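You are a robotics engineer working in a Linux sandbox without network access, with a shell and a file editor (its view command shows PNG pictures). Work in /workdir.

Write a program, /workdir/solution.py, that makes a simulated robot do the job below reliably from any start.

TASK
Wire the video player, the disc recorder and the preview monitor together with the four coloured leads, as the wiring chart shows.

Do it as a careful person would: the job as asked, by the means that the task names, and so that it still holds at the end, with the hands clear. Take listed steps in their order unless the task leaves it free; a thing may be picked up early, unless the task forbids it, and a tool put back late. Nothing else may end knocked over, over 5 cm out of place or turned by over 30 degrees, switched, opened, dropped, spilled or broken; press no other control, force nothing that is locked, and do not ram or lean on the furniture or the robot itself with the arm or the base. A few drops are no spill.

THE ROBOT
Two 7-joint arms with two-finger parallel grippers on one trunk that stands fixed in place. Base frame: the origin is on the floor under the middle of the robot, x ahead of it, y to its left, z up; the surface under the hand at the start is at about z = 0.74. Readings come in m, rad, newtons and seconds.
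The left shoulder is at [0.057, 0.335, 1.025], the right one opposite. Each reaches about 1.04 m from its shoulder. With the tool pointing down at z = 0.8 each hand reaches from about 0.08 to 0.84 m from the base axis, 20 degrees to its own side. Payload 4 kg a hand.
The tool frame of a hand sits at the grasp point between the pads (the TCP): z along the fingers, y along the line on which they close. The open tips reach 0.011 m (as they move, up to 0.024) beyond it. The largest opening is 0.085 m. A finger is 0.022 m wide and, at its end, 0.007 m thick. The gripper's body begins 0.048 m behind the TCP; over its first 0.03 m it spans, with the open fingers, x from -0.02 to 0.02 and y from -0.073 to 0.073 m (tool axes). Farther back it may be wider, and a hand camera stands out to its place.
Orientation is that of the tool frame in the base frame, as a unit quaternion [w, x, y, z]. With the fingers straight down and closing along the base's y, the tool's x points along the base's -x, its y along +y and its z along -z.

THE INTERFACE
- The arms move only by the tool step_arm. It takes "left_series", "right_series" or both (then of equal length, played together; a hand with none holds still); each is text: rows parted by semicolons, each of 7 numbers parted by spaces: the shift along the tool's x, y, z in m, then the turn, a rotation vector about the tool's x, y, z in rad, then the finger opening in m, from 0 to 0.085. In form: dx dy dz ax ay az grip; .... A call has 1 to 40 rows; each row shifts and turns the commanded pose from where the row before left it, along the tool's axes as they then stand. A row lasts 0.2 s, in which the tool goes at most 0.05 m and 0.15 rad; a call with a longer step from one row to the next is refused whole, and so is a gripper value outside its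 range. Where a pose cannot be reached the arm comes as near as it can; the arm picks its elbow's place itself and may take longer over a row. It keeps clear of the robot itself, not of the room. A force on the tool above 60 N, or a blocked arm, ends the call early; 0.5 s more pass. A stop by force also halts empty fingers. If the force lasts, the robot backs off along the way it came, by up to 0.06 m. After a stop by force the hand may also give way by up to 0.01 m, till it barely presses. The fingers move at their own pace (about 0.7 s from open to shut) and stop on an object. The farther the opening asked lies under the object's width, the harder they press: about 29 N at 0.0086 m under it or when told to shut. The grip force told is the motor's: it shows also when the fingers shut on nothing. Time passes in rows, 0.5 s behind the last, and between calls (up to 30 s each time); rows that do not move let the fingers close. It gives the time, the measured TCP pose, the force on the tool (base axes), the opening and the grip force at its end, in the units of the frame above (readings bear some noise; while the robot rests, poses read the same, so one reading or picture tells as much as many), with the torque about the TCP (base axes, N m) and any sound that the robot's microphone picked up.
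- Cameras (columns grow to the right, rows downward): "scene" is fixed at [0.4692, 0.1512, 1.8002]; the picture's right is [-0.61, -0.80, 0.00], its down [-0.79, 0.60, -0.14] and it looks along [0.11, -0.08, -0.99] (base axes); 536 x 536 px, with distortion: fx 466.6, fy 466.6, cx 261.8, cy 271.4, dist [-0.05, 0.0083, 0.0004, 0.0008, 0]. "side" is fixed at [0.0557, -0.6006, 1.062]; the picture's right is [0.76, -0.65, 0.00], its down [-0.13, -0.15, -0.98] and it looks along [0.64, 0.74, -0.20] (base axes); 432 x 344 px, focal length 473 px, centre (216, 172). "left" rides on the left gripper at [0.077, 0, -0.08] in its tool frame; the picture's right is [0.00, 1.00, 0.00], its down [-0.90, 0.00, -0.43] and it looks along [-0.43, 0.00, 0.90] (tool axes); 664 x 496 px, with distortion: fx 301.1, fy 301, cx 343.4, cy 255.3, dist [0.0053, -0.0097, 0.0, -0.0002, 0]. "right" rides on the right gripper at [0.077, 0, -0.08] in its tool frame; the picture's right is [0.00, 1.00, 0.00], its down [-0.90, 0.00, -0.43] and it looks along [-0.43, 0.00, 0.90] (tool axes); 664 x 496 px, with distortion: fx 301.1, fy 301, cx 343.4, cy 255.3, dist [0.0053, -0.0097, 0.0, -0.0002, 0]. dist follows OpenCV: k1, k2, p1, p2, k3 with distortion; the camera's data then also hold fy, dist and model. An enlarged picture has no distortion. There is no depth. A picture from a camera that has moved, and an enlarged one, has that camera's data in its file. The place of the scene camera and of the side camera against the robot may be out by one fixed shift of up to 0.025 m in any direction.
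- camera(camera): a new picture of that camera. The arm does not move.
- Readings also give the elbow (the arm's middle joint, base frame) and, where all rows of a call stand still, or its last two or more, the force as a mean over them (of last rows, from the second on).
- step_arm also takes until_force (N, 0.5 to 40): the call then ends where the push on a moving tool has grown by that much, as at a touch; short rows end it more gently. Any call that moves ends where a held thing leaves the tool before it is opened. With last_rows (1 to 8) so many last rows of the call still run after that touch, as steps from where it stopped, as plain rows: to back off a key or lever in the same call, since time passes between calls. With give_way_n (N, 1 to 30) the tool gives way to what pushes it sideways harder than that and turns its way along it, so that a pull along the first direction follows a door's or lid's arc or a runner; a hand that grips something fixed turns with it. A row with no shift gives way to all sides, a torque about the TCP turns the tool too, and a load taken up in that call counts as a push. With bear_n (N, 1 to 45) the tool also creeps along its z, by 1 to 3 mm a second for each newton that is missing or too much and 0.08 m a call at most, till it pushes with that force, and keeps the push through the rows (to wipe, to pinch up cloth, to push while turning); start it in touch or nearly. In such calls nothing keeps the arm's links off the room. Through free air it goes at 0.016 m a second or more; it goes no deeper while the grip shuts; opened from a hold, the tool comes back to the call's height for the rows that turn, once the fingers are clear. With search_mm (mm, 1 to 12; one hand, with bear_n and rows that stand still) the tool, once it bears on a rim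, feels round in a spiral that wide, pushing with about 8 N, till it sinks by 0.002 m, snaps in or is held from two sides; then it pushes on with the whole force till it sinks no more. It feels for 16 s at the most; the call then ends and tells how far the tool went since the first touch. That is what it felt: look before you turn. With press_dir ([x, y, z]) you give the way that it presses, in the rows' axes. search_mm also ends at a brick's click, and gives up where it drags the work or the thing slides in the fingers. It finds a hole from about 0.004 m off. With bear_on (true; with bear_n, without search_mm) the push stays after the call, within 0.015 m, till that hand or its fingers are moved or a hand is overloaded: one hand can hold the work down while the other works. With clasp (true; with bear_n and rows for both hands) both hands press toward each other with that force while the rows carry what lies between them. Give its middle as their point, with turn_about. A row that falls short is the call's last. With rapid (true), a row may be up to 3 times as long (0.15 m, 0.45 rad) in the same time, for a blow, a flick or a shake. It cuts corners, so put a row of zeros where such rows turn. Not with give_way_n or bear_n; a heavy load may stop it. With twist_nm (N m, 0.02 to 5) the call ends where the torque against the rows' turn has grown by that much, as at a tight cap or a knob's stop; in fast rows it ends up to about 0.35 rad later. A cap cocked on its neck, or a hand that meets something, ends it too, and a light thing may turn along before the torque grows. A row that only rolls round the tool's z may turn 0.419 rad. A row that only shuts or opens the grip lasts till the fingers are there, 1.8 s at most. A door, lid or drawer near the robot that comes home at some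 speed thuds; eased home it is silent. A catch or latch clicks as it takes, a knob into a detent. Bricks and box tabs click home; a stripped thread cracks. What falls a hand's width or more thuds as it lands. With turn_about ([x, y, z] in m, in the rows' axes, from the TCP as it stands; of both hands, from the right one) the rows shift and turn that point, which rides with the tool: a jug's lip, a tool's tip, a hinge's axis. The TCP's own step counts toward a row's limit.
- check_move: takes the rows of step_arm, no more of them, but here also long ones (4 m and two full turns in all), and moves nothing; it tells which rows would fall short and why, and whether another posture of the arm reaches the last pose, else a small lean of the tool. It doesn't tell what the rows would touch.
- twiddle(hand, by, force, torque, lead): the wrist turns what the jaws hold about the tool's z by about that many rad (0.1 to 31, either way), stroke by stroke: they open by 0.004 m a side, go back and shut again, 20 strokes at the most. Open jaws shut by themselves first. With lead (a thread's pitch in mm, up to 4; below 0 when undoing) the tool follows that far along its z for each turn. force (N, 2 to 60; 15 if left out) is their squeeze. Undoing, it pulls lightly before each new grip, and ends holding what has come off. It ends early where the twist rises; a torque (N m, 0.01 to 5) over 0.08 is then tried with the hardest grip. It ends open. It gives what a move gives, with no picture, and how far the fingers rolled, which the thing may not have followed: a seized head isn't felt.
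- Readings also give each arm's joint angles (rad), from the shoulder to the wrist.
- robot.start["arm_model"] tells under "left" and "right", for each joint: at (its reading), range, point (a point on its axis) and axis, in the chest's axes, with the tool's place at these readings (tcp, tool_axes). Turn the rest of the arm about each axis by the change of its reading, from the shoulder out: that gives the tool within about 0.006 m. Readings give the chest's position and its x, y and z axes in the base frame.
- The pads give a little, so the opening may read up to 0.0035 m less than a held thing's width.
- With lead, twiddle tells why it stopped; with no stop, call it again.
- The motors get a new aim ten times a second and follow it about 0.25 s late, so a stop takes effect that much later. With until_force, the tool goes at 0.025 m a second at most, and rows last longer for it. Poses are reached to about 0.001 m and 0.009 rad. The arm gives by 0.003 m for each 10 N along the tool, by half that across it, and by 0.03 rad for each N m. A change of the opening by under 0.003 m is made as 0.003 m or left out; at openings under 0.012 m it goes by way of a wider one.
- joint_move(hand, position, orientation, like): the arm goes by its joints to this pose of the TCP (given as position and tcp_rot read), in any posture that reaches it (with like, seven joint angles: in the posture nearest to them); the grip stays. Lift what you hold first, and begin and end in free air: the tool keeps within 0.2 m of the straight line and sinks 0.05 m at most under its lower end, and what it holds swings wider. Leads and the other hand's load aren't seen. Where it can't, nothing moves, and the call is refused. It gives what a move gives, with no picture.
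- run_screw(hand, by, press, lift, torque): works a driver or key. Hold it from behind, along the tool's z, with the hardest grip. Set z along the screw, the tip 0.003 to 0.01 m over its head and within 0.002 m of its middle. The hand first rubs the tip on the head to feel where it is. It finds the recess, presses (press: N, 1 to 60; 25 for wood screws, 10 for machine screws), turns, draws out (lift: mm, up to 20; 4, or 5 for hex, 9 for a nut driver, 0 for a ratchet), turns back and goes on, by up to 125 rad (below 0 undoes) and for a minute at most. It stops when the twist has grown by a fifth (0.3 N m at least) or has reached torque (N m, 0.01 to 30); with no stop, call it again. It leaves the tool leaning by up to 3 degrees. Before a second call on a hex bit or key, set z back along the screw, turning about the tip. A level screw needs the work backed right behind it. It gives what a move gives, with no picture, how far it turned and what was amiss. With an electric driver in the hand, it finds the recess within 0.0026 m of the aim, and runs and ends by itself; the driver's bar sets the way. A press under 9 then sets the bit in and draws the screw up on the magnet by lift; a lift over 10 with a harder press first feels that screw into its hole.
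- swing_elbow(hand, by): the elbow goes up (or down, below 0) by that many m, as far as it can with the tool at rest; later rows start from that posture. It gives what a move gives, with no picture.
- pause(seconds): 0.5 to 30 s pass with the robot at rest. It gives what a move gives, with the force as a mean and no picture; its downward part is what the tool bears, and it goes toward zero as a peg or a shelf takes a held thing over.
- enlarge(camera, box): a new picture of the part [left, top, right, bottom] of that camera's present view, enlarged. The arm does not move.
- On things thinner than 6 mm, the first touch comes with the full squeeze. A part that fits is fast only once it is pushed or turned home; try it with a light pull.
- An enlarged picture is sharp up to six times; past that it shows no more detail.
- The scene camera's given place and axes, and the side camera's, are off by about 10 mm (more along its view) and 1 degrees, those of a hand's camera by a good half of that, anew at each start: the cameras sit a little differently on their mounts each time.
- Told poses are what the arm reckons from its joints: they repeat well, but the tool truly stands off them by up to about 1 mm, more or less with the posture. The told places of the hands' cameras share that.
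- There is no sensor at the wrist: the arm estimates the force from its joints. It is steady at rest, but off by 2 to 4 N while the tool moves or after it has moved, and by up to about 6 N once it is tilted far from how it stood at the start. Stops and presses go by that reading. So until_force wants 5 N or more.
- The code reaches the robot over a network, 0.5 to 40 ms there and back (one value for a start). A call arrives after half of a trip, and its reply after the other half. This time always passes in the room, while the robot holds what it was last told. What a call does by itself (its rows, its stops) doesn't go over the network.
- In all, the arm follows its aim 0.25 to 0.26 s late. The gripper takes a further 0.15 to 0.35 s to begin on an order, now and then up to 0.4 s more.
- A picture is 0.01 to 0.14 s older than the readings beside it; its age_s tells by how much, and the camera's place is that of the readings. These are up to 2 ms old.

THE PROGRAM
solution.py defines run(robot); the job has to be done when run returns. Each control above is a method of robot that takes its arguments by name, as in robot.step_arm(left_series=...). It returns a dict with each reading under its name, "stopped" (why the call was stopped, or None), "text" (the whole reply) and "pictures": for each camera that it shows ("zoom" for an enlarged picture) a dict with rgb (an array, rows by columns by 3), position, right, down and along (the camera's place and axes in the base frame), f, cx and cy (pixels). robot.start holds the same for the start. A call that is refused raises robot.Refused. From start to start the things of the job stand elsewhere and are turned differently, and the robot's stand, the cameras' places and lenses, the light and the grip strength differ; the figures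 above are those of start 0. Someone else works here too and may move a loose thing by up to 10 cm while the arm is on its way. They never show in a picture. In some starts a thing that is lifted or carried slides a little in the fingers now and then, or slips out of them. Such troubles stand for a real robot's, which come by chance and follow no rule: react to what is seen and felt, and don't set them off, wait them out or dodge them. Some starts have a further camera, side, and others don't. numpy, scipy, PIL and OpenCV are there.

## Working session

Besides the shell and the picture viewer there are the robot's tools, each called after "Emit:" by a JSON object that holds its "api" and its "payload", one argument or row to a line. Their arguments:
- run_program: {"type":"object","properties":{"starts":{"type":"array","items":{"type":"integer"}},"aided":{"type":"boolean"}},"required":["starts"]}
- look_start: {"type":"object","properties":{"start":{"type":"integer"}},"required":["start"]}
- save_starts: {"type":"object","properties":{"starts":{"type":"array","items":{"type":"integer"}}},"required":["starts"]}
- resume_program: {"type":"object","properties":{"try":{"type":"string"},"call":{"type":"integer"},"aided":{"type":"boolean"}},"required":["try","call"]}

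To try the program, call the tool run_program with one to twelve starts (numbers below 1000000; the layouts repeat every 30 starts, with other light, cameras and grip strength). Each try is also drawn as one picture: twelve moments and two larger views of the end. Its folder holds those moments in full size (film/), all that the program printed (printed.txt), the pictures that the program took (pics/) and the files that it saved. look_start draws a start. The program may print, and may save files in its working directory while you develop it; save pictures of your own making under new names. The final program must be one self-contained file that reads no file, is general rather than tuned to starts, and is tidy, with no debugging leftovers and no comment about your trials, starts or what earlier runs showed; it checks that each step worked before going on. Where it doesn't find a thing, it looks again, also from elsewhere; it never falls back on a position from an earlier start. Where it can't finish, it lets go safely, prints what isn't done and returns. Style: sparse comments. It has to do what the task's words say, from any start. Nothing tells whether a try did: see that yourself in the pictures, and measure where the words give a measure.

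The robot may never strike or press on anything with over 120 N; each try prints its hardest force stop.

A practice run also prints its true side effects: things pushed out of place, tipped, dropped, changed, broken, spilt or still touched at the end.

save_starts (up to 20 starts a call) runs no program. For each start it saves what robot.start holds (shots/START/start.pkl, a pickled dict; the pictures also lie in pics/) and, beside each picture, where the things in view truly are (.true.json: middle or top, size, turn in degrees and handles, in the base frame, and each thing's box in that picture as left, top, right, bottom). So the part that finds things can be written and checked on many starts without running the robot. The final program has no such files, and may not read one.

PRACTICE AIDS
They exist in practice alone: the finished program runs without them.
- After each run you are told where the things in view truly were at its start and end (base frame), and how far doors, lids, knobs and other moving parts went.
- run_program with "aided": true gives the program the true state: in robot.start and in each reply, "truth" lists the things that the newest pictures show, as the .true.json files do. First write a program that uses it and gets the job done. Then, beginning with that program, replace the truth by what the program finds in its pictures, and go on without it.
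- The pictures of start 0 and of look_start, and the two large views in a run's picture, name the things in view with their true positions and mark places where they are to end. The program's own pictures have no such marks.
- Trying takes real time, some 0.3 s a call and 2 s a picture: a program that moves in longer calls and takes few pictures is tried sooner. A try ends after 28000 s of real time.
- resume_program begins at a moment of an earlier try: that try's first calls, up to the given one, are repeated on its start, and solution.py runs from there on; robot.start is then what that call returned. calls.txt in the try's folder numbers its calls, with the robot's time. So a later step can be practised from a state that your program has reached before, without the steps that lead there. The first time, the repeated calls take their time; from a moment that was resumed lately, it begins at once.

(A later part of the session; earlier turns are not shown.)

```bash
            seat = self.seat(socket, plug.colour)
            for tilt in np.radians([22, 28]):
                grasp = grasp_of(plug, tilt)
                release = carrying(grasp, plug, seat)
                for arm in self.arms:
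                    cost = self.effort(arm, grasp, grasp.shifted(HOVER * UP), release) + 0.1 * tilt
                    if cost < np.inf:
                        yield Move(cost + np.linalg.norm(seat.centre - plug.centre), arm, plug, grasp, release, socket)

    def prospect(self, plug, plans):
        """How good a place on the table is for a plug that is yet to go in."""
        room = min(unit.distance(plug.centre) for unit in self.units.values())
        anchors = [self.seat(socket, plug.colour) for socket in WIRING[plug.colour] if socket in self.seated]
        if not 0.07 < room < 0.21 or any(np.linalg.norm(a.point(-TIP) - plug.point(-TIP)) > CORD_SPAN for a in anchors):
            return np.inf
        others = [points for plan in plans for colour, points in plan.points.items() if colour != plug.colour]
        space = np.linalg.norm(np.concatenate(others) - plug.centre, axis=1).min(initial=0.05)
        distance = min(np.linalg.norm(self.seat(s, plug.colour).centre - plug.centre) for s in self.open_sockets(plug.colour))
        return 40 * (0.05 - space) + min((move.cost for move in self.insertions(plug)), default=2 + 5 * distance)

    def relays(self, plug, plans):
        """Ways to lay the plug down where it can be taken better."""
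        goals = []
        for socket in self.open_sockets(plug.colour)[-1:]:
            seat = self.seat(socket, plug.colour)
            for back, aside, bend in product((0.11, 0.17), np.arange(-0.24, 0.25, 0.06), (0, 0.8, -0.8, 1.6, -1.6)):
                goal = seat.moved(np.array([-back, aside, TABLE_Z + PLUG_RADIUS - seat.centre[2], 0, bend]))
                goals.append((self.prospect(goal, plans) + 0.2 * abs(bend), goal))
        for arm, backwards, tilt in product(self.arms, (False, True), np.radians([5, 22])):
            grasp = grasp_of(plug, tilt, backwards)
            effort = self.effort(arm, grasp, grasp.shifted(HOVER * UP)) + 0.2 * backwards
            moves = []
            for cost, goal in goals:
                if cost + effort < np.inf:
                    release = carrying(grasp, plug, goal).shifted(0.003 * UP)
                    moves.append(Move(cost + effort + self.effort(arm, release), arm, plug, grasp, release))
            yield from sorted(moves, key=lambda move: move.cost)[:2]

    def drags(self, sighting, plans):
        """Ways to draw the plug into the open by its cord."""
        plug, moves = sighting.plug, []
        for place in sighting.plan.cord(plug)[2::2]:
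            trail = np.linalg.norm(place.centre - plug.centre)
            cost = 2 * clutter(place, [sighting.plan], 0.006) + 5 * trail
            grasps = [(self.effort(arm, grasp, grasp.shifted(HOVER * UP)), arm, grasp) for arm in self.arms
                      for grasp in (grasp_of(place, 0.05, backwards, 0.0) for backwards in (False, True))]
            effort, arm, grasp = min(grasps, key=lambda option: option[0])
            for length, bend in product((0.05, 0.09), (0, 0.6, -0.6, 1.2, -1.2)) if effort < np.inf else ():
                end = place.centre - length * heading(place.yaw + bend)
                way = unit_vector(plug.centre - end)
                axes = turn(UP * np.arctan2(way[1], way[0]))
                release = carrying(grasp, place, Plug(plug.colour, end + 0.01 * UP, axes))
                outcome = self.prospect(Plug(plug.colour, end + trail * way, axes), plans)
                moves.append(Move(cost + effort + outcome + self.effort(arm, release), arm, place, grasp, release, None, True))
        return sorted(moves, key=lambda move: move.cost)[:6]

    def urgency(self, sighting, sightings):
        """Lower for plugs to take first: a lead that is begun, or one that will not come to lie on other plugs."""
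        colour = sighting.plug.colour
        if len(self.open_sockets(colour)) == 1:
            return 0.0
        ends = [self.seat(socket, colour).point(-0.08) - (SOCKET_Z - TABLE_Z) * UP for socket in WIRING[colour]]
        span, cost = np.linalg.norm(ends[0] - ends[1]), 3.0
        for other in sightings:
            if other.plug.colour != colour:
                cost += 0.4 * (sum(np.linalg.norm(other.plug.centre - end) for end in ends) < span + 0.09)
            elif other is not sighting:
                cost += 0.3 * clutter(other.plug, [other.plan])
        return cost

    def crossing(self, move, sightings):
        """Whether the move would leave the lead's other plug on the wrong side, with a loop in the cord."""
        colour = move.plug.colour
        first, second = (self.seat(socket, colour).centre for socket in WIRING[colour])
        way = (first - second) * (1 if move.socket == WIRING[colour][0] else -1)
        return any((other.plug.centre - move.plug.centre) @ way > 0 for other in sightings if other.plug.colour == colour)

    def moves(self, sightings, plans, roundabout):
        """The moves on offer, the best first; roundabout adds those that only better a plug's place."""
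        moves = []
        for sighting in sightings:
            urgency, crowd = self.urgency(sighting, sightings), clutter(sighting.plug, [sighting.plan])
            offers = [(move, 0.3 * self.crossing(move, sightings)) for move in self.insertions(sighting.plug)]
            if roundabout:
                offers += [(move, 1.0) for move in self.relays(sighting.plug, plans)]
                offers += [(move, 3.0) for move in self.drags(sighting, plans)]
            for move, extra in offers:
                repeats = sum(1 if kind == move.kind else 0.3 for colour, centre, kind in self.tried
                              if colour == move.plug.colour and np.linalg.norm(centre - move.plug.centre) < 0.02)
                move.cost += urgency + extra + 1.5 * repeats + (0 if move.by_cord else crowd + 5 * (crowd >= 1))
                moves.append(move)
        return sorted((move for move in moves if move.cost < np.inf), key=lambda move: move.cost)
E
cat > src/e_job.py <<'E'


class Job:
    def __init__(self, robot):
        self.arms = [Arm(robot, side) for side in ("left", "right")]
        self.bench = Bench(self.arms)
        self.last_place = np.array([0.5, 0.0, TABLE_Z])

    def travel(self, arm, pose):
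        arm.go(*self.bench.route(arm, pose))

    def park(self, arm):
        pose = Pose(np.array([0.36, arm.sign * 0.45, 1.08]), 0, 0.1)
        if not arm.parked:
            stopped = arm.move(*self.bench.route(arm, pose))
            if (stopped or abs(arm.reading("joint angles")[6] - POSTURE[6]) > 1) and arm.pose.position[2] > 0.95:
                arm.take_posture(pose)
            arm.parked = np.linalg.norm(arm.pose.position - pose.position) < 0.05

    def use(self, arm):
        for other in self.arms:
            if other is not arm:
                self.park(other)
                if not other.parked:
                    raise Setback(f"the {other.side} hand cannot make room")

    def bring(self, *poses):
        """Takes the hand that suits best to one of the poses, each given as a function of the arm."""
        options = [(arm.strain(pose(arm)) + 0.3 * arm.parked + 0.2 * rank, arm, pose(arm))
                   for arm in self.arms for rank, pose in enumerate(poses)]
        for cost, arm, pose in sorted(options, key=lambda option: option[0]):
            if cost < 2.5 and self.bench.clearance(pose) > 0.005:
                self.use(arm)
                self.calibrate(arm)
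                if arm.reaches(self.bench.route(arm, pose)):
                    self.travel(arm, pose)
                    return arm
        return None

    def find_units(self):
        sightings = []
        for bearing, place in product((0, 0.7, -0.7), [0]) if False else ():
            pass
        for bearing, ahead, aside, height in ((0, 0.40, 0.22, 1.05), (0.7, 0.43, 0.08, 1.10), (-0.7, 0.43, 0.08, 1.10),
                                              (0, 0.46, 0.30, 1.08), (0.35, 0.40, 0.15, 1.08), (-0.35, 0.40, 0.15, 1.08)):
            for arm in self.arms:
                if bearing * arm.sign >= 0:
                    self.use(arm)
                    arm.move(*self.bench.route(arm, Pose(turn(UP * bearing) @ [ahead, arm.sign * aside, height], bearing, 0.52)))
                    for left in (0, 140, 280, 420):
                        view = arm.picture([left, 130, left + 244, 312])
                        places = [(ring.kind, ring_place(ring), view.origin) for ring in find_rings(view)]
                        sightings += [place for place in places if place[1] is not None]
            units = arrange_units(sightings)
            if units:
                self.bench.units = units
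                return
        raise Setback("the three units were not found")

    def calibrate(self, arm):
        """Finds how the camera sits on the hand, from several views of one panel."""
        if arm.calibrated:
            return
        decks = [self.bench.units[name] for name in ("recorder", "player")]
        views = [(unit, [arm.facing(unit.sockets().mean(0), unit.yaw + yaw, tilt, 0.25)
                         for yaw, tilt in ((0, 0.3), (0.4, 0.45), (0, 0.75), (-0.4, 0.45))]) for unit in decks]
        unit, poses = min(views, key=lambda pair: sum(map(arm.strain, pair[1])))
        rings, seen = [], 0
        for pose in poses:
            if arm.reaches(self.bench.route(arm, pose)):
                self.travel(arm, pose)
                found = rings_of(unit, arm.look_at(unit.sockets(), 0.025))
                rings, seen = rings + found, seen + (len(found) >= 2)
        if seen >= 3:
            unit, error, miss = fit_unit(unit, rings, arm.mount_error)
            if miss < 0.0005:
                self.bench.units[unit.name], arm.mount_error, arm.calibrated = unit, error, True
                return
        raise Setback(f"the {arm.side} camera could not be checked against the {unit.name}")

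    def locate(self, arm, name, points, tolerance=0.03):
        """Measures a unit anew from where the hand is; gives the rings that it saw."""
        unit = self.bench.units[name]
        rings = rings_of(unit, arm.look_at(points, 0.022), tolerance)
        if rings:
            unit, _, miss = fit_unit(unit, rings)
            if miss < 0.0004:
                self.bench.units[name] = unit
                return [ring.kind for ring in rings]
        return []

    def measure_units(self):
        for name in ("player", "recorder", "monitor"):
            unit = self.bench.units[name]
            arm = self.bring(*(lambda arm, tilt=tilt: arm.facing(unit.sockets().mean(0), unit.yaw, tilt, 0.27, 0.1)
                               for tilt in (0.5, 0.75)))
            if not arm or not self.locate(arm, name, unit.sockets()):
                raise Setback(f"the {name}'s sockets were not seen")

    def survey(self, colours):
        """Looks over the table in front of the units until the loose plugs of these colours are found."""
        bench, plans, sightings = self.bench, [], []
        wanted = {colour: len(bench.open_sockets(colour)) for colour in colours}
        units = sorted(bench.units.values(), key=lambda unit: np.linalg.norm(unit.origin - self.last_place))
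        for back, lefts in ((0.15, [137]), (0.24, [0, 274])):
            for unit in units:
                spot = unit.origin - back * heading(unit.yaw) + (TABLE_Z - SOCKET_Z) * UP
                arm = self.bring(*(lambda arm, tilt=tilt: arm.facing(spot, unit.yaw, tilt, 0.42, 0.3) for tilt in (0, 0.3)))
                for left in lefts if arm else ():
                    plans.append(Plan(arm.picture([left, 14, left + 390, 305]), bench.hidden()))
                sightings = []
                for colour, count in wanted.items():
                    found = [(match - 0.2 * np.linalg.norm((plug.centre - plan.viewpoint)[:2]), plug, plan)
                             for plan in plans for match, plug in plan.plugs(colour)]
                    sightings += [Sighting(plug, plan) for _, plug, plan in distinct(found)[:count]]
                if len(sightings) == sum(wanted.values()):
                    return sightings, plans
        return sightings, plans

    def choose(self, sightings, plans, roundabout, limit=np.inf):
        bench = self.bench
        for move in bench.moves(sightings, plans, roundabout)[:16]:
            if move.cost > limit:
                break
            self.use(move.arm)
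            hover = move.grasp.shifted(HOVER * UP)
            above = bench.look_pose(move.release, move.socket) if move.socket else move.release.shifted(0.04 * UP)
            if move.arm.reaches([*bench.route(move.arm, hover), move.grasp, hover, above, move.release]):
                return move
        return None

    def next_move(self):
        bench = self.bench
        begun = [colour for colour in WIRING if len(bench.open_sockets(colour)) == 1]
        if begun:
            seen = self.survey(begun)
            move = self.choose(*seen, False, 1.5) or self.choose(*seen, True, 4.0)
            if move:
                return move
        seen = self.survey([colour for colour in WIRING if bench.open_sockets(colour)])
        return self.choose(*seen, False, 6.0) or self.choose(*seen, True)

    def settle(self, arm, goal, **options):
        """Moves to the goal and takes out what the arm falls short by."""
        stopped = arm.move(goal, **options)
        miss = goal.position - arm.measured()[0]
        return stopped, miss

    def pick(self, move):
        """Takes hold of the plug; gives it in the tool's frame."""
        arm, plug, grasp = move.arm, move.plug, move.grasp
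        self.calibrate(arm)
        arm.grip = OPENING
        self.travel(arm, grasp.shifted(HOVER * UP))
        view = arm.look_at(plug.centre, 0.05)
        plan = Plan(view, self.bench.hidden())
        if move.by_cord:
            offsets = np.arange(-0.008, 0.0081, 0.0005)
            cover = plan.covers(plug.colour, plug.centre + offsets[:, None] * plug.axes[:, 1])
            if cover.sum() < 4:
                raise Setback(f"the {plug.colour} cord is not where it was")
            grasp = grasp.shifted(np.average(offsets, weights=cover) * plug.axes[:, 1])
        else:
            guesses = [found for _, found in plan.plugs(plug.colour) if np.linalg.norm(found.centre - plug.centre) < 0.015]
            fits = [fit_plug(view, guess, np.array([0.004, 0.004, 0.0003, 0.02, 0.15])) for guess in [*guesses, plug]]
            found, quality = max(fits, key=lambda fit: fit[1])
            if quality < 0.5 or abs(wrap(found.yaw - plug.yaw)) > 0.3:
                raise Setback(f"the {plug.colour} plug is not where it was")
            level = Plug(plug.colour, found.centre.copy(), turn(UP * found.yaw))
            level.centre[2] = TABLE_Z + PLUG_RADIUS + max(0, found.centre[2] - TABLE_Z - PLUG_RADIUS - 0.002)
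            grasp, plug = carrying(grasp, plug, level), found
        arm.go(grasp.shifted(0.02 * UP), stride=0.025)
        stopped = arm.move(grasp, stride=0.004, until_force=7)
        if stopped:
            if arm.pose.position[2] > grasp.position[2] + 0.0035:
                raise Setback(f"something lies under the fingers at the {plug.colour} plug")
            arm.go(arm.pose.shifted(0.0005 * UP))
        width = arm.set_grip(0.0)
        if not (0.0012 < width < 0.0065 if move.by_cord else 0.0085 < width < 0.0135):
            raise Setback(f"the fingers shut on {1000 * width:.1f} mm instead of the {plug.colour} lead")
        held = plug.relative_to(*arm.measured())
        held.centre[1] = 0
        return held

    def recheck(self, arm, held):
        """Measures how the plug sits in the fingers now; gives None if it is not held as it should be."""
        expected = held.carried(*arm.measured())
        view = arm.look_at(expected.point(np.array([[-0.03], [0.03]])), 0.012)
        expected = held.carried(view.tool_position, view.tool_axes)
        spread = np.array([0.003, 0.002, 0.002, 0.1, 0.02])
        fits = [fit_plug(view, expected, spread)]
        if fits[0][1] < 0.75:
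            fits += [fit_plug(view, expected.moved(np.array([along, 0, 0, pitch, 0])), spread)
                     for along, pitch in product((-0.004, 0, 0.004), (-0.2, 0, 0.2))]
        found, quality = max(fits, key=lambda fit: fit[1])
        return found.relative_to(view.tool_position, view.tool_axes) if quality > 0.5 else None

    def lined_up(self, held, socket, depth):
        """The pose that has the held plug in line with the socket and its tip so far in."""
        unit, axis = self.bench.units[socket[0]], held.axes[:, 0]
        target = unit.socket(socket[1:]) + depth * heading(unit.yaw)
        return Pose.placing(held.point(TIP), target, unit.yaw - np.arcsin(axis[1]), np.arctan2(axis[2], -axis[0]))

    def tip_offset(self, arm, held, socket):
        """Where the held plug's tip is from the socket: inwards, to the left and up."""
        unit = self.bench.units[socket[0]]
        return (held.carried(*arm.measured()).point(TIP) - unit.socket(socket[1:])) @ turn(UP * unit.yaw)

    def insert(self, move, held):
        arm, socket, bench = move.arm, move.socket, self.bench
        self.travel(arm, bench.look_pose(self.lined_up(held, socket, TIP - SEAT), socket))
        unit = bench.units[socket[0]]
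        near = unit.sockets()[np.linalg.norm(unit.sockets() - unit.socket(socket[1:]), axis=1) < 0.085]
        if not self.locate(arm, unit.name, near):
            raise Setback(f"the {unit.name}'s socket is not where it was")
        held = self.recheck(arm, held)
        if held is None:
            raise Setback(f"the {move.plug.colour} plug has slid in the fingers")
        unit = bench.units[socket[0]]
        frame, trim = turn(UP * unit.yaw), np.zeros(3)
        arm.go(self.lined_up(held, socket, -0.026).shifted(0.05 * UP), stride=0.02)
        for depth in (-0.024, -0.015, -0.007):
            arm.go(self.lined_up(held, socket, depth).shifted(trim), stride=0.02 if depth < -0.02 else 0.005)
            trim -= frame[:, 1:] @ self.tip_offset(arm, held, socket)[1:] * (0.8 if depth < -0.01 else 0.5)
        arm.move(self.lined_up(held, socket, 0.012).shifted(trim), stride=0.002, until_force=9)
        if self.tip_offset(arm, held, socket)[0] < 0.0025:
            raise Setback(f"the {move.plug.colour} plug missed its socket")
        self.push_home(arm, held, socket)
        bench.seated[socket] = move.plug.colour
        arm.set_grip(OPENING)
        arm.go(arm.pose.shifted(0.02 * UP - 0.006 * frame[:, 0]), arm.pose.shifted(HOVER * UP - 0.02 * frame[:, 0]), stride=0.02)
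        self.gap(arm, socket)

    def push_home(self, arm, held, socket):
        ahead = heading(self.bench.units[socket[0]].yaw)
        for force in (14, 20):
            depth = self.tip_offset(arm, held, socket)[0]
            arm.move(arm.pose.shifted((TIP - SEAT - depth + 0.008) * ahead), stride=0.002, until_force=force)
            if "snap" in arm.heard:
                return True
        return False

    def gap(self, arm, socket):
        """How far the plug in the socket is from home; None if none is seen there."""
        seat = self.bench.seat(socket, self.bench.seated[socket])
        view = arm.look_at(seat.centre, 0.035)
        fits = [fit_plug(view, seat.moved(np.array([-out, 0, 0, 0, 0])), np.array([0.004, 0.003, 0.001, 0.03, 0.05]))
                for out in (0, 0.004, 0.008)]
        plug, quality = max(fits, key=lambda fit: fit[1])
        return seat_gap(view, plug) if quality > 0.4 else None

    def perform(self, move):
        arm = move.arm
        self.last_place = move.plug.centre
        self.bench.tried.append((move.plug.colour, move.plug.centre, move.kind))
        held = self.pick(move)
        if move.socket:
            arm.go(arm.pose.shifted(0.03 * UP), stride=0.015)
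            held = self.recheck(arm, held) or held
            self.insert(move, held)
        else:
            lift = (0.015 if move.by_cord else 0.04) * UP
            arm.go(arm.pose.shifted(lift), move.release.shifted(lift), stride=0.02)
            arm.move(move.release, stride=0.005, until_force=7)
            arm.set_grip(OPENING)
            arm.go(arm.pose.shifted(HOVER * UP))

    def let_go(self):
        """Lays down whatever a hand still holds, clear of the panels, and lifts the hand."""
        for arm in self.arms:
            if arm.grip == 0:
                if arm.reading("grip_width") > 0.002 and arm.pose.position[2] > TABLE_Z + 0.04:
                    unit = min(self.bench.units.values(), key=lambda unit: unit.distance(arm.pose.position))
                    back = arm.pose.shifted(-max(0, 0.12 - unit.distance(arm.pose.position)) * heading(unit.yaw))
                    arm.move(back, stride=0.02)
                    arm.move(arm.pose.shifted((TABLE_Z + 0.032 - arm.pose.position[2]) * UP), stride=0.005, until_force=7)
                arm.set_grip(OPENING)
            if arm.pose.position[2] < TABLE_Z + 0.09:
                arm.move(arm.pose.shifted(HOVER * UP), stride=0.02)

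    def work(self):
        for arm in sorted(self.arms, key=lambda arm: -arm.sign * arm.pose.position[1]):
            self.park(arm)
        self.find_units()
        self.measure_units()
        for _ in range(16):
            if len(self.bench.seated) == 2 * len(WIRING):
                break
            try:
                move = self.next_move()
                if move is None:
                    break
                self.perform(move)
            except Setback as setback:
                print("Trying again:", setback)
                self.let_go()
        for arm in self.arms:
            self.park(arm)


def run(robot):
    Job(robot).work()
E
python - <<'E'
s=open('/workdir/src/e_job.py').read()
s=s.replace('''        for bearing, place in product((0, 0.7, -0.7), [0]) if False else ():
            pass
''','')
a=s.index('    def settle('); b=s.index('    def pick(')
s=s[:a]+s[b:]
open('/workdir/src/e_job.py','w').write(s)
s=open('/workdir/src/a_base.py').read().replace("from functools import cached_property\n","from functools import cached_property\nfrom itertools import product\n"); open('/workdir/src/a_base.py','w').write(s)
s=open('/workdir/src/c_plugs.py').read()
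s=s.replace('''def distinct(matches):
    found = []
    for match, plug in sorted(matches, key=lambda pair: -pair[0]):
        if all(np.linalg.norm(plug.centre - other.centre) > 0.022 for _, other in found):
            found.append((match, plug))
    return found''','''def distinct(entries):
    """Of entries that begin with a match and a plug, the best for each place."""
    found = []
    for entry in sorted(entries, key=lambda entry: -entry[0]):
        if all(np.linalg.norm(entry[1].centre - other[1].centre) > 0.022 for other in found):
            found.append(entry)
    return found''')
open('/workdir/src/c_plugs.py','w').write(s)
E
cat > dev/shim.py <<'E'


# ---- development shim
import pickle, time, sys, traceback, builtins
LOG = []; _F = open('notes.txt', 'w'); _T0 = time.time(); _S = dict(clock=0, calls=0, truth=[])
np.set_printoptions(suppress=True, linewidth=200, precision=4)
def note(*a):
    builtins.print(f"[{_S['calls']:3d} {_S['clock']:5.0f}s]", *a, file=_F, flush=True)
def print(*a):
    note('PRINT', *a); builtins.print(*a)
def mm(v): return np.round(np.asarray(v, float) * 1e3, 1)
def dg(v): return np.round(np.degrees(v), 1)
class _Robot:
    def __init__(s, r): s._r = r; s.start = r.start; s.Refused = r.Refused
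    def __getattr__(s, n):
        f = getattr(s._r, n)
        def g(**k):
            _S['calls'] += 1
            try: r = f(**k)
            except s.Refused as e:
                note('REFUSED', n, e); raise
            _S['clock'] = r.get('clock', _S['clock']); _S['reply'] = r
            if n == 'check_move' and 'fall short' in r['text']: note('  check', list(k)[0], r['text'][:230].replace('\n', ' '))
            if n != 'check_move' and (r.get('stopped') or 'heard' in r['text']):
                note('  ', n, 'stopped:', r.get('stopped'), [l for l in r['text'].splitlines() if l.startswith('heard')])
            for side in ('left', 'right'):
                if side + '_elbow' in r and r[side + '_elbow'][2] < 1.0: note('LOW ELBOW', side, r[side + '_elbow'])
            return r
        return g
def _logged(self, box):
    reply = self.robot.enlarge(camera=self.side, box=[int(v) for v in box])
    p = reply["pictures"]["zoom"]
    view = View(p, self)
    f = sys._getframe(1)
    if f.f_code.co_name == 'look_at': f = f.f_back
    LOG.append(dict(tag=f.f_code.co_name, side=self.side, mount=self.mount_error.copy(), truth=reply.get('truth'), call=_S['calls'],
                    told={k: np.array(p[k]) for k in ('position', 'right', 'down', 'along')},
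                    cam=(self.camera_position, self.camera_axes), box=list(box), notes={},
                    units={k: (u.origin, u.yaw) for k, u in _S['job'].bench.units.items()}, seated=dict(_S['job'].bench.seated)))
    _S['truth'] = reply.get('truth') or []
    return view
Arm.picture = _logged
def _true(plug):
    T = [t for t in _S['truth'] if t['name'].startswith(plug.colour) and 'plug' in t['name']]
    if not T: return ''
    t = min(T, key=lambda t: np.linalg.norm(plug.centre - t['centre']))
    return f"err {mm((plug.centre - t['centre']) @ plug.axes)} tilt {t['tilt']}"
def _wrap(owner, name, after=None, before=None):
    f = owner[name] if isinstance(owner, dict) else getattr(owner, name)
    def g(*a, **k):
        if before: before(*a, **k)
        r = f(*a, **k)
        if after: after(r, *a, **k)
        return r
    if isinstance(owner, dict): owner[name] = g
    else: setattr(owner, name, g)
def _held(h): return None if h is None else f"c {mm(h.centre)} tilt {dg(np.arctan2(h.axes[2,0], -h.axes[0,0]))} yaw {dg(h.axes[1,0])}"
def _fit(r, view, plug, spread):
    LOG[-1]['notes'].setdefault('fits', []).append((plug.colour, plug.centre, plug.axes, r[0].centre, r[0].axes, r[1]))
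def _bestfit():
    fits = LOG[-1]['notes'].get('fits')
    if not fits: return ''
    b = max(fits, key=lambda f: f[5]); return f"q {b[5]:.2f}/{len(fits)} " + _true(Plug(b[0], b[3], b[4]))
_wrap(globals(), 'fit_plug', _fit)
_wrap(globals(), 'fit_unit', lambda r, u, rings, *a: note('  unit', u.name, len(rings), 'rings; moved', mm((r[0].origin - u.origin) @ turn(UP * u.yaw)), dg(r[0].yaw - u.yaw), 'z', mm(r[0].origin[2]), 'miss', mm(r[2]), *([dg(r[1][:3]), mm(r[1][3:])] if len(r[1]) else [])))
_wrap(Job, 'survey', lambda r, s, c: note('survey', len(r[1]), 'views:', ' '.join(f"{x.plug.colour[0]}({x.plug.centre[0]:.2f},{x.plug.centre[1]:.2f},{np.degrees(x.plug.yaw):.0f},c{clutter(x.plug,[x.plan]):.1f})" for x in r[0])))
_wrap(Job, 'perform', None, lambda s, m: note('MOVE', m.arm.side, m.plug.colour, m.plug.centre[:2].round(2), dg(m.plug.yaw), 'tilt', dg(m.grasp.tilt), '->', m.socket or ('drag' if m.by_cord else 'relay', m.release.position[:2].round(2), dg(m.release.yaw)), f'cost {m.cost:.2f}'))
_wrap(Job, 'pick', lambda r, s, m: note('  picked', _held(r), 'w', mm(m.arm.reading('grip_width')), 'F', m.arm.reading('grip_force'), m.arm.reading('ft_force').round(0), _bestfit()))
_wrap(Job, 'recheck', lambda r, s, a, h: note('  held  ', _held(r), 'w', mm(a.reading('grip_width')), _bestfit()))
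_wrap(Job, 'tip_offset', lambda r, s, a, h, k: note('    tip', mm(r), 'F', (a.reading('ft_force') @ turn(UP * s.bench.units[k[0]].yaw)).round(1)))
_wrap(Job, 'push_home', lambda r, s, a, h, k: (s.tip_offset(a, h, k), note('  home', r)))
_wrap(Job, 'gap', lambda r, s, a, k: note('  gap', k, None if r is None else mm(r), _bestfit()))
_init = Job.__init__
def _init2(s, robot): _S['job'] = s; _init(s, robot)
Job.__init__ = _init2
_run = run
def run(robot):
    try: _run(_Robot(robot))
    except Exception: note(traceback.format_exc()); raise
    finally:
        note('END seated', len(_S['job'].bench.seated), f'real {time.time() - _T0:.0f}s')
        pickle.dump(dict(views=LOG), open('log.pkl', 'wb'))
E
cat > dev/build.sh <<'E'
#!/bin/sh
cd /workdir
if [ "$1" = final ]; then cat src/[a-e]_*.py > solution.py; else cat src/[a-e]_*.py dev/shim.py $1 > solution.py; fi
python -m py_compile solution.py && wc -l solution.py
E
chmod +x dev/build.sh; dev/build.sh; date
```

```text
1186 solution.py
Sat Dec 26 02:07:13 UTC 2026
```

Emit:
{"api": "run_program", "payload": {
  "starts": [15],
  "aided": true
}}

```text
start 15: the program ran to its end; ended at 427 s after 388 calls; force stops 0; side effects: none; picture: runs/011_start15/film.png
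truly, at the start (base frame, m): white phono lead middle [0.426, 0.426, 0.743]; white phono plug middle [0.554, 0.417, 0.746], turned -115.0 degrees; white phono plug middle [0.516, 0.335, 0.746], turned -115.0 degrees; yellow phono lead middle [0.346, 0.107, 0.742]; yellow phono plug middle [0.473, 0.127, 0.746], turned -101.0 degrees; yellow phono plug middle [0.455, 0.04, 0.746], turned -101.0 degrees; red phono lead middle [0.438, -0.054, 0.743]; red phono plug middle [0.53, 0.036, 0.746], turned -66.0 degrees; red phono plug middle [0.567, -0.047, 0.746], turned -66.0 degrees; blue phono lead middle [0.45, -0.198, 0.743]; blue phono plug middle [0.547, -0.114, 0.746], turned -70.0 degrees; blue phono plug middle [0.578, -0.198, 0.746], turned -70.0 degrees; video player middle [0.763, 0.389, 0.786], turned -83.0 degrees; disc recorder middle [0.731, 0.014, 0.779], turned -93.0 degrees; preview monitor middle [0.798, -0.275, 0.83], turned -98.0 degrees
truly, at the end (base frame, m): white phono lead middle [0.501, 0.183, 0.744]; white phono plug middle [0.596, 0.108, 0.746], turned -134.0 degrees; white phono plug middle [0.589, 0.251, 0.746], turned -42.0 degrees; yellow phono lead middle [0.519, 0.026, 0.767]; yellow phono plug middle [0.453, 0.126, 0.748], turned 12.0 degrees; yellow phono plug middle [0.601, 0.128, 0.78], turned -87.0 degrees; red phono lead middle [0.352, 0.053, 0.743]; red phono plug middle [0.45, 0.068, 0.746], turned -91.0 degrees; red phono plug middle [0.477, 0.101, 0.746], turned -64.0 degrees; blue phono lead middle [0.528, -0.126, 0.759]; blue phono plug middle [0.6, -0.016, 0.779], turned -89.0 degrees; blue phono plug middle [0.673, -0.208, 0.78], turned -98.0 degrees
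Trying again: the left hand was stopped: fell short
Trying again: the left hand was stopped: fell short
Trying again: the left hand was stopped: fell short
```

```bash
cd /workdir; cut -c1-210 runs/011_start15/notes.txt | head -150
```

```text
[ 27    41s]   unit recorder 24 rings; moved [-8.5 -5.2 -0. ] -0.8 z 780.0 miss 0.2 [ 0.  -0.3  0.3] [-6.8 -3.4  4.9]
[ 30    44s]   unit player 6 rings; moved [ -5.4 -11.   -1.1] -0.7 z 778.9 miss 0.1
[ 33    47s]   unit recorder 6 rings; moved [-0.6  0.   0.2] 0.1 z 780.2 miss 0.1
[ 36    49s]   unit monitor 2 rings; moved [-13.2   0.1   0.2] -0.7 z 780.2 miss 0.0
[ 52    65s]   unit recorder 24 rings; moved [-1.2 -1.5 -0.2] -0.3 z 780.0 miss 0.2 [ 0.3 -0.  -0.5] [-2.  -2.7  8.6]
[ 59    74s] survey 3 views: y(0.46,0.04,-10,c0.0) y(0.47,0.13,-10,c0.0) w(0.52,0.34,-25,c0.0) w(0.55,0.42,-25,c0.0) r(0.53,0.04,25,c0.0) r(0.57,-0.05,25,c0.0) b(0.58,-0.20,20,c0.0) b(0.55,-0.12,20,c0.0)
[ 60    74s] MOVE left red [ 0.57 -0.05] 25.0 tilt 22.0 -> ('recorder', 'in', 'red') cost 3.57
[ 65    82s]   picked c [-1.7  0.  23.7] tilt 24.4 yaw 0.1 w 12.5 F 42.3 [-0.  0.  1.] q 1.00/2 err [2.8 0.  0.2] tilt 90
[ 67    83s]   held   c [-2.8  0.5 25.8] tilt 22.2 yaw 0.0 w 12.5 q 0.51/10 err [ 4.5 -0.3 -1.1] tilt 90
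[ 69    85s]   unit recorder 4 rings; moved [ 2.1  1.9 -0.3] 0.1 z 779.7 miss 0.1
[ 70    85s]   held   c [-3.7  0.6 27. ] tilt 20.9 yaw 0.1 w 12.5 q 0.53/10 err [ 5.3  0.7 -2.5] tilt 90
[ 72    87s]     tip [-24.7  -0.9  -0.2] F [-1.3  0.  -0.8]
[ 73    88s]     tip [-15.1   0.5  -0.1] F [-2.  -0.4 -1.8]
[ 74    89s]     tip [-7.2  0.3  0.4] F [-2.4 -0.1 -1.2]
[ 75    92s]     tip [10.7 -0.  -0.7] F [-6.5  0.1 -2. ]
[ 75    92s]     tip [10.7 -0.  -0.7] F [-6.5  0.1 -2. ]
[ 76    93s]    step_arm stopped: None ['heard: snap']
[ 76    93s]     tip [17.4 -0.1 -2.1] F [-13.    2.1  -1.2]
[ 76    93s]   home True
[ 79    96s]   gap ('recorder', 'in', 'red') -3.0 q 0.72/3 err [ 3.8  0.9 -0.4] tilt 89
[ 82    99s] survey 1 views: r(0.54,0.04,-10,c2.0)
[ 93   111s] survey 3 views: y(0.47,0.13,-10,c0.0) y(0.46,0.06,0,c2.0) w(0.52,0.34,-25,c0.0) w(0.55,0.42,-25,c0.0) r(0.54,0.04,-10,c2.0) b(0.58,-0.20,20,c0.0) b(0.55,-0.12,20,c0.0)
[ 95   113s] MOVE right blue [ 0.58 -0.2 ] 20.0 tilt 28.0 -> ('monitor', 'in', 'yellow') cost 3.55
[100   121s]   picked c [-0.9  0.  25. ] tilt 30.3 yaw 0.1 w 12.5 F 42.6 [ 1. -2.  1.] q 0.93/2 err [ 1. -1. -0.] tilt 90
[102   122s]   held   c [-0.1 -0.6 24.6] tilt 29.4 yaw 0.0 w 12.5 q 0.63/10 err [ 0.2 -0.5 -0.2] tilt 90
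[104   124s]   unit monitor 2 rings; moved [-0.5 -0.7 -0.5] -0.4 z 779.7 miss 0.1
[105   124s]   held   c [-0.  -0.6 24.6] tilt 29.5 yaw 0.1 w 12.5 q 0.68/10 err [ 0.6  0.2 -0.5] tilt 91
[107   127s]     tip [-24.8   1.1  -0.3] F [ 1.3 -1.1  1.7]
[108   128s]     tip [-15.   -0.    0.2] F [ 1.3 -2.   0.6]
[109   129s]     tip [-7.6  0.4  0.2] F [ 0.7 -1.8  0.4]
[110   132s]    step_arm stopped: stopped in row 10 (right hand): the force on the tool changed by as much as was asked; the commanded pose now lies on the row's line, as far along as the tool got []
[110   132s]     tip [ 5.8 -0.3 -0.6] F [ 0.1 -2.1  0.7]
[110   132s]     tip [ 5.8 -0.3 -0.6] F [ 0.1 -2.1  0.7]
[111   133s]    step_arm stopped: stopped in row 6 (right hand): the force on the tool changed by as much as was asked; the commanded pose now lies on the row's line, as far along as the tool got []
[111   133s]     tip [ 6.9 -0.  -0.9] F [-0.1 -2.3 -1.8]
[112   136s]    step_arm stopped: stopped in row 8 (right hand): the force on the tool changed by as much as was asked; the commanded pose now lies on the row's line, as far along as the tool got ['heard: snap'
[112   136s]     tip [11.3 -0.2 -0.4] F [-1.8 -3.1  0.6]
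[112   136s]   home True
[115   138s]   gap ('monitor', 'in', 'yellow') 1.0 q 1.00/3 err [ 0.2 -0.1 -0.6] tilt 91
[121   143s] survey 2 views: r(0.54,0.04,-10,c2.0) b(0.55,-0.10,35,c0.0)
[122   143s] MOVE right blue [ 0.55 -0.1 ] 35.0 tilt 22.0 -> ('recorder', 'out', 'yellow') cost 0.16
[127   149s]   picked c [-0.8  0.  23. ] tilt 25.0 yaw 0.3 w 12.5 F 42.8 [ 0. -2.  2.] q 0.98/2 err [ 0.6 -0.7 -0.1] tilt 90
[129   150s]   held   c [-0.9 -0.6 23.2] tilt 24.4 yaw 0.2 w 12.5 q 0.65/10 err [ 0.7 -0.9 -0.3] tilt 90
[131   153s]   unit recorder 3 rings; moved [-1.  -2.2 -1. ] -0.1 z 778.7 miss 0.1
[132   153s]   held   c [-0.5 -0.5 22.7] tilt 24.5 yaw 0.4 w 12.5 q 0.63/10 err [ 0.5 -0.  -0.1] tilt 92
[134   155s]     tip [-23.2   0.4  -1.1] F [ 0.9 -1.9  2.3]
[135   156s]     tip [-13.8   0.3   0.4] F [ 1.6 -2.1  1.5]
[136   157s]     tip [-5.8  0.2  0. ] F [ 1.2 -0.9  0.9]
[137   159s]    step_arm stopped: stopped in row 10 (right hand): the force on the tool changed by as much as was asked; the commanded pose now lies on the row's line, as far along as the tool got []
[137   159s]     tip [ 6.   0.4 -0.3] F [0.8 0.1 0.6]
[137   159s]     tip [ 6.   0.4 -0.3] F [0.8 0.1 0.6]
[138   161s]    step_arm stopped: stopped in row 7 (right hand): the force on the tool changed by as much as was asked; the commanded pose now lies on the row's line, as far along as the tool got []
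[138   161s]     tip [ 6.8  0.4 -0.2] F [ 0.7 -1.1  0.1]
[139   163s]    step_arm stopped: stopped in row 7 (right hand): the force on the tool changed by as much as was asked; the commanded pose now lies on the row's line, as far along as the tool got []
[139   163s]     tip [ 7.3  0.5 -0.1] F [ 0.4 -1.8  0.6]
[139   163s]   home False
[142   166s]   gap ('recorder', 'out', 'yellow') 6.1 q 0.92/3 err [ 1.  -1.4 -2. ] tilt 91
[145   168s] survey 1 views: r(0.54,0.04,-10,c2.0)
[155   176s] survey 3 views: y(0.47,0.13,-10,c0.0) y(0.46,0.05,0,c2.0) w(0.52,0.34,-25,c0.0) w(0.55,0.42,-25,c0.0) r(0.54,0.04,-10,c2.0)
[156   176s] MOVE left white [0.55 0.42] -25.0 tilt 22.0 -> ('player', 'out', 'white') cost 3.75
[161   183s]   picked c [-1.2  0.  21.9] tilt 25.3 yaw -0.3 w 12.5 F 43.1 [-0.  0. -2.] q 1.00/2 err [-0.5  1.2  2.4] tilt 90
[163   184s]   held   c [-5.8  0.7 29.7] tilt 19.5 yaw -0.0 w 12.5 q 0.54/10 err [ 6.8  1.4 -3.5] tilt 90
[165   186s]   unit player 2 rings; moved [0.2 0.1 0.1] 0.0 z 779.0 miss 0.0
[166   186s]   held   c [-19.6   1.9  44.5] tilt 16.5 yaw -2.3 w 12.5 q 0.52/10 err [ 24.3   3.3 -13.9] tilt 88
[168   188s]     tip [-23.   -1.    0.1] F [0.4 1.4 1. ]
[169   189s]     tip [-14.2   0.7   0.1] F [-0.4  2.1 -1.3]
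[170   190s]     tip [-5.2 -0.1  0.3] F [-1.6  1.2 -1.1]
[171   193s]     tip [12.8 -0.1 -0.5] F [-1.6  0.4 -1.6]
[171   193s]     tip [12.8 -0.1 -0.5] F [-1.6  0.4 -1.6]
[172   194s]     tip [21.7  0.3 -0.1] F [-4.5  0.9 -0.4]
[173   195s]     tip [21.7  0.4 -0.1] F [-4.3  0.8 -0.6]
[173   195s]   home False
[176   197s]   gap ('player', 'out', 'white') None q 0.08/3 err [13.7 12.7 32.9] tilt 90
[182   202s] survey 2 views: w(0.60,0.40,35,c0.0) r(0.54,0.04,-10,c2.0)
[183   202s] MOVE left white [0.6 0.4] 35.0 tilt 22.0 -> ('recorder', 'in', 'white') cost 0.34
[188   210s]   picked c [-1.3  0.  21.8] tilt 25.8 yaw -0.2 w 12.5 F 43.2 [-1. -0. -1.] q 1.00/2 err [ 0.7 -0.8  2.4] tilt 90
[190   211s]   held   c [-11.6   1.2  32.8] tilt 33.4 yaw -0.4 w 12.5 q 0.55/10 err [15.8  1.  -1.4] tilt 90
[192   213s]   unit recorder 1 rings; moved [1.4 2.3 0.8] 0.0 z 779.5 miss 0.0
[193   213s]   held   c [-12.3   1.4  31.4] tilt 40.9 yaw -1.1 w 12.5 q 0.52/10 err [14.5  1.5  1.9] tilt 101
[195   216s]     tip [-21.9  -0.6   0.8] F [-1.   1.4 -0.4]
[196   217s]     tip [-12.9   0.4   0.4] F [-1.8  2.  -0.6]
[197   218s]     tip [-5.   0.3 -0.3] F [-1.6  1.2 -0.6]
[198   220s]     tip [12.7 -0.7 -0.9] F [-4.8  1.2 -1.6]
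[198   220s]     tip [12.7 -0.7 -0.9] F [-4.8  1.2 -1.6]
[199   222s]     tip [14.3 -0.9 -5.2] F [-14.3   2.1  -3. ]
[200   223s]     tip [21.9 -0.2 -5.7] F [-14.7   3.   -4.6]
[200   223s]   home False
[202   226s] PRINT Trying again: the left hand was stopped: fell short
[208   232s] survey 2 views: r(0.54,0.04,-10,c2.0)
[214   238s] survey 2 views: y(0.47,0.13,-10,c2.0) y(0.46,0.06,0,c2.0) r(0.54,0.04,-10,c2.0)
[215   238s] MOVE left red [0.41 0.03] 52.0 tilt 2.9 -> ('drag', array([ 0.45, -0.05]), np.float64(45.4)) cost 4.26
[220   246s]   picked c [-1.7  0.  18.3] tilt 2.8 yaw -0.1 w 3.2 F 42.9 [ 0. -0. -0.] 
[227   253s] survey 1 views: r(0.56,0.06,5,c2.0)
[230   255s] survey 1 views: y(0.48,0.13,-10,c2.0) y(0.46,0.06,0,c2.0) r(0.56,0.06,5,c2.0)
[231   255s] MOVE left red [0.5  0.03] 47.0 tilt 2.9 -> ('drag', array([0.45, 0.05]), np.float64(7.8)) cost 3.71
[236   262s]   picked c [-1.1  0.  18.4] tilt 2.8 yaw -0.0 w 1.9 F 42.9 [-0. -0. -0.] 
[237   264s]    step_arm stopped: None ['heard: pop']
[243   269s] survey 1 views: r(0.55,0.06,-15,c2.0)
[246   270s] survey 1 views: y(0.46,0.10,0,c2.0) y(0.47,0.13,-10,c2.0) r(0.55,0.06,-10,c2.0)
[247   270s] MOVE left red [0.46 0.04] 23.6 tilt 2.9 -> ('drag', array([0.42, 0.07]), np.float64(-7.6)) cost 3.75
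[252   278s]   picked c [-1.2  0.  18.4] tilt 3.0 yaw -0.1 w 1.9 F 43.0 [ 1. -0. -0.] 
[259   285s] survey 1 views: r(0.56,0.07,5,c2.0)
[260   285s] MOVE left red [0.51 0.06] 11.0 tilt 2.9 -> ('drag', array([0.48, 0.11]), np.float64(-22.4)) cost 3.91
[265   291s]   picked c [-0.5  0.  19.4] tilt 2.9 yaw -0.0 w 3.2 F 42.4 [-1. -0.  0.] 
[272   299s] survey 1 views: r(0.51,0.09,-35,c2.0)
[275   300s] survey 1 views: y(0.47,0.13,-15,c2.0) y(0.46,0.10,5,c2.0) r(0.51,0.09,-35,c2.0)
[277   305s] MOVE right red [0.38 0.18] -23.3 tilt 2.9 -> ('drag', array([0.35, 0.14]), np.float64(-16.9)) cost 5.31
[282   313s]   picked c [ 0.1  0.  18.3] tilt 3.3 yaw 0.1 w 1.9 F 42.7 [ 0. -2.  6.] 
[289   320s] survey 1 views: r(0.52,0.11,5,c1.8)
[292   322s] survey 1 views: y(0.47,0.12,-20,c2.0) y(0.44,0.09,10,c2.0) r(0.49,0.09,-25,c2.0)
[293   322s] MOVE right red [0.33 0.14] 24.6 tilt 2.9 -> ('drag', array([0.33, 0.09]), np.float64(1.2)) cost 5.19
[297   328s]    step_arm stopped: stopped in row 5 (right hand): the force on the tool changed by as much as was asked; the commanded pose now lies on the row's line, as far along as the tool got []
[299   330s]   picked c [ 0.8  0.  18.4] tilt 3.3 yaw 0.0 w 3.2 F 42.7 [ 1. -1.  2.] 
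[306   338s] survey 1 views: r(0.51,0.09,10,c2.0)
[309   339s] survey 1 views: y(0.45,0.07,20,c2.0) y(0.47,0.13,0,c2.0) r(0.51,0.11,15,c2.0)
[311   343s] MOVE left red [0.38 0.1 ] -10.0 tilt 2.9 -> ('drag', array([0.35, 0.05]), np.float64(19.5)) cost 5.08
[316   350s]   picked c [-1.2  0.  19.4] tilt 3.0 yaw 0.1 w 3.2 F 42.9 [-0. -0. -1.] 
[323   358s] survey 1 views: r(0.48,0.09,10,c2.0)
[326   359s] survey 1 views: y(0.46,0.12,15,c2.0) y(0.45,0.06,40,c2.0) r(0.48,0.09,15,c2.0)
[327   359s] MOVE left red [0.38 0.06] -0.6 tilt 2.9 -> ('drag', array([0.33, 0.06]), np.float64(9.1)) cost 5.04
[332   366s]   picked c [-0.9  0.  19.8] tilt 2.9 yaw 0.1 w 2.4 F 43.2 [ 1. -0.  0.] 
[339   374s] survey 1 views: r(0.43,0.08,10,c2.0)
[342   375s] survey 1 views: y(0.45,0.06,30,c1.0) y(0.44,0.12,25,c2.0) r(0.43,0.08,5,c2.0)
[343   375s] MOVE left yellow [0.45 0.06] 30.0 tilt 22.0 -> ('recorder', 'in', 'yellow') cost 4.80
[348   381s]   picked c [-1.2  0.  25.7] tilt 24.1 yaw 0.1 w 12.5 F 42.5 [-1. -0. -0.] q 1.00/2 err [ 2.5 -0.6  0.2] tilt 90
[350   382s]   held   c [-2.   0.5 27.6] tilt 22.7 yaw 0.4 w 12.5 q 0.56/10 err [ 4.  -0.1 -1.7] tilt 90
[352   385s]   unit recorder 3 rings; moved [ 1.8  0.3 -0.6] -0.3 z 779.0 miss 0.0
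[353   385s]   held   c [-2.5  0.7 28.8] tilt 21.6 yaw 0.6 w 12.0 q 0.57/10 err [ 4.6 -0.  -2. ] tilt 91
[355   387s]     tip [-23.8  -0.9   1.4] F [-1.1  0.5 -2.1]
[356   388s]     tip [-14.6  -0.3   0.7] F [-2.3  1.  -1.1]
[357   389s]     tip [-6.6 -0.5  0.8] F [-2.2  0.8 -2.4]
[358   391s]     tip [10.2  0.3 -0.7] F [-8.1  1.1 -0.9]
[358   391s]     tip [10.2  0.3 -0.7] F [-8.1  1.1 -0.9]
[359   393s]    step_arm stopped: None ['heard: snap']
[359   393s]     tip [17.1 -0.  -1.7] F [-15.2   1.1   0.2]
[359   393s]   home True
[362   396s]   gap ('recorder', 'in', 'yellow') -3.0 q 0.73/3 err [ 3.9  1.  -1.9] tilt 90
[365   398s] survey 1 views: y(0.45,0.13,25,c2.0) r(0.45,0.11,30,c2.0)
[368   400s] survey 1 views: y(0.45,0.13,25,c2.0) r(0.45,0.11,30,c2.0)
[369   400s] MOVE left red [0.33 0.01] 56.0 tilt 2.9 -> ('drag', array([ 0.38, -0.06]), np.float64(67.5)) cost 4.71
[370   403s] PRINT Trying again: the left hand was stopped: fell short
[373   406s] survey 1 views: y(0.45,0.13,20,c2.0) r(0.45,0.11,30,c2.0)
[376   408s] survey 1 views: y(0.45,0.13,20,c2.0) r(0.45,0.11,30,c2.0)
[377   408s] MOVE left yellow [0.44 0.01] -168.0 tilt 2.9 -> ('drag', array([ 0.49, -0.06]), np.float64(283.0)) cost 4.74
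[382   414s]   picked c [ 0.3  0.  18.1] tilt -177.2 yaw -0.1 w 1.9 F 42.6 [ 0. -0. -0.] 
[383   418s] PRINT Trying again: the left hand was stopped: fell short
[388   427s] END seated 6 real 232s
```

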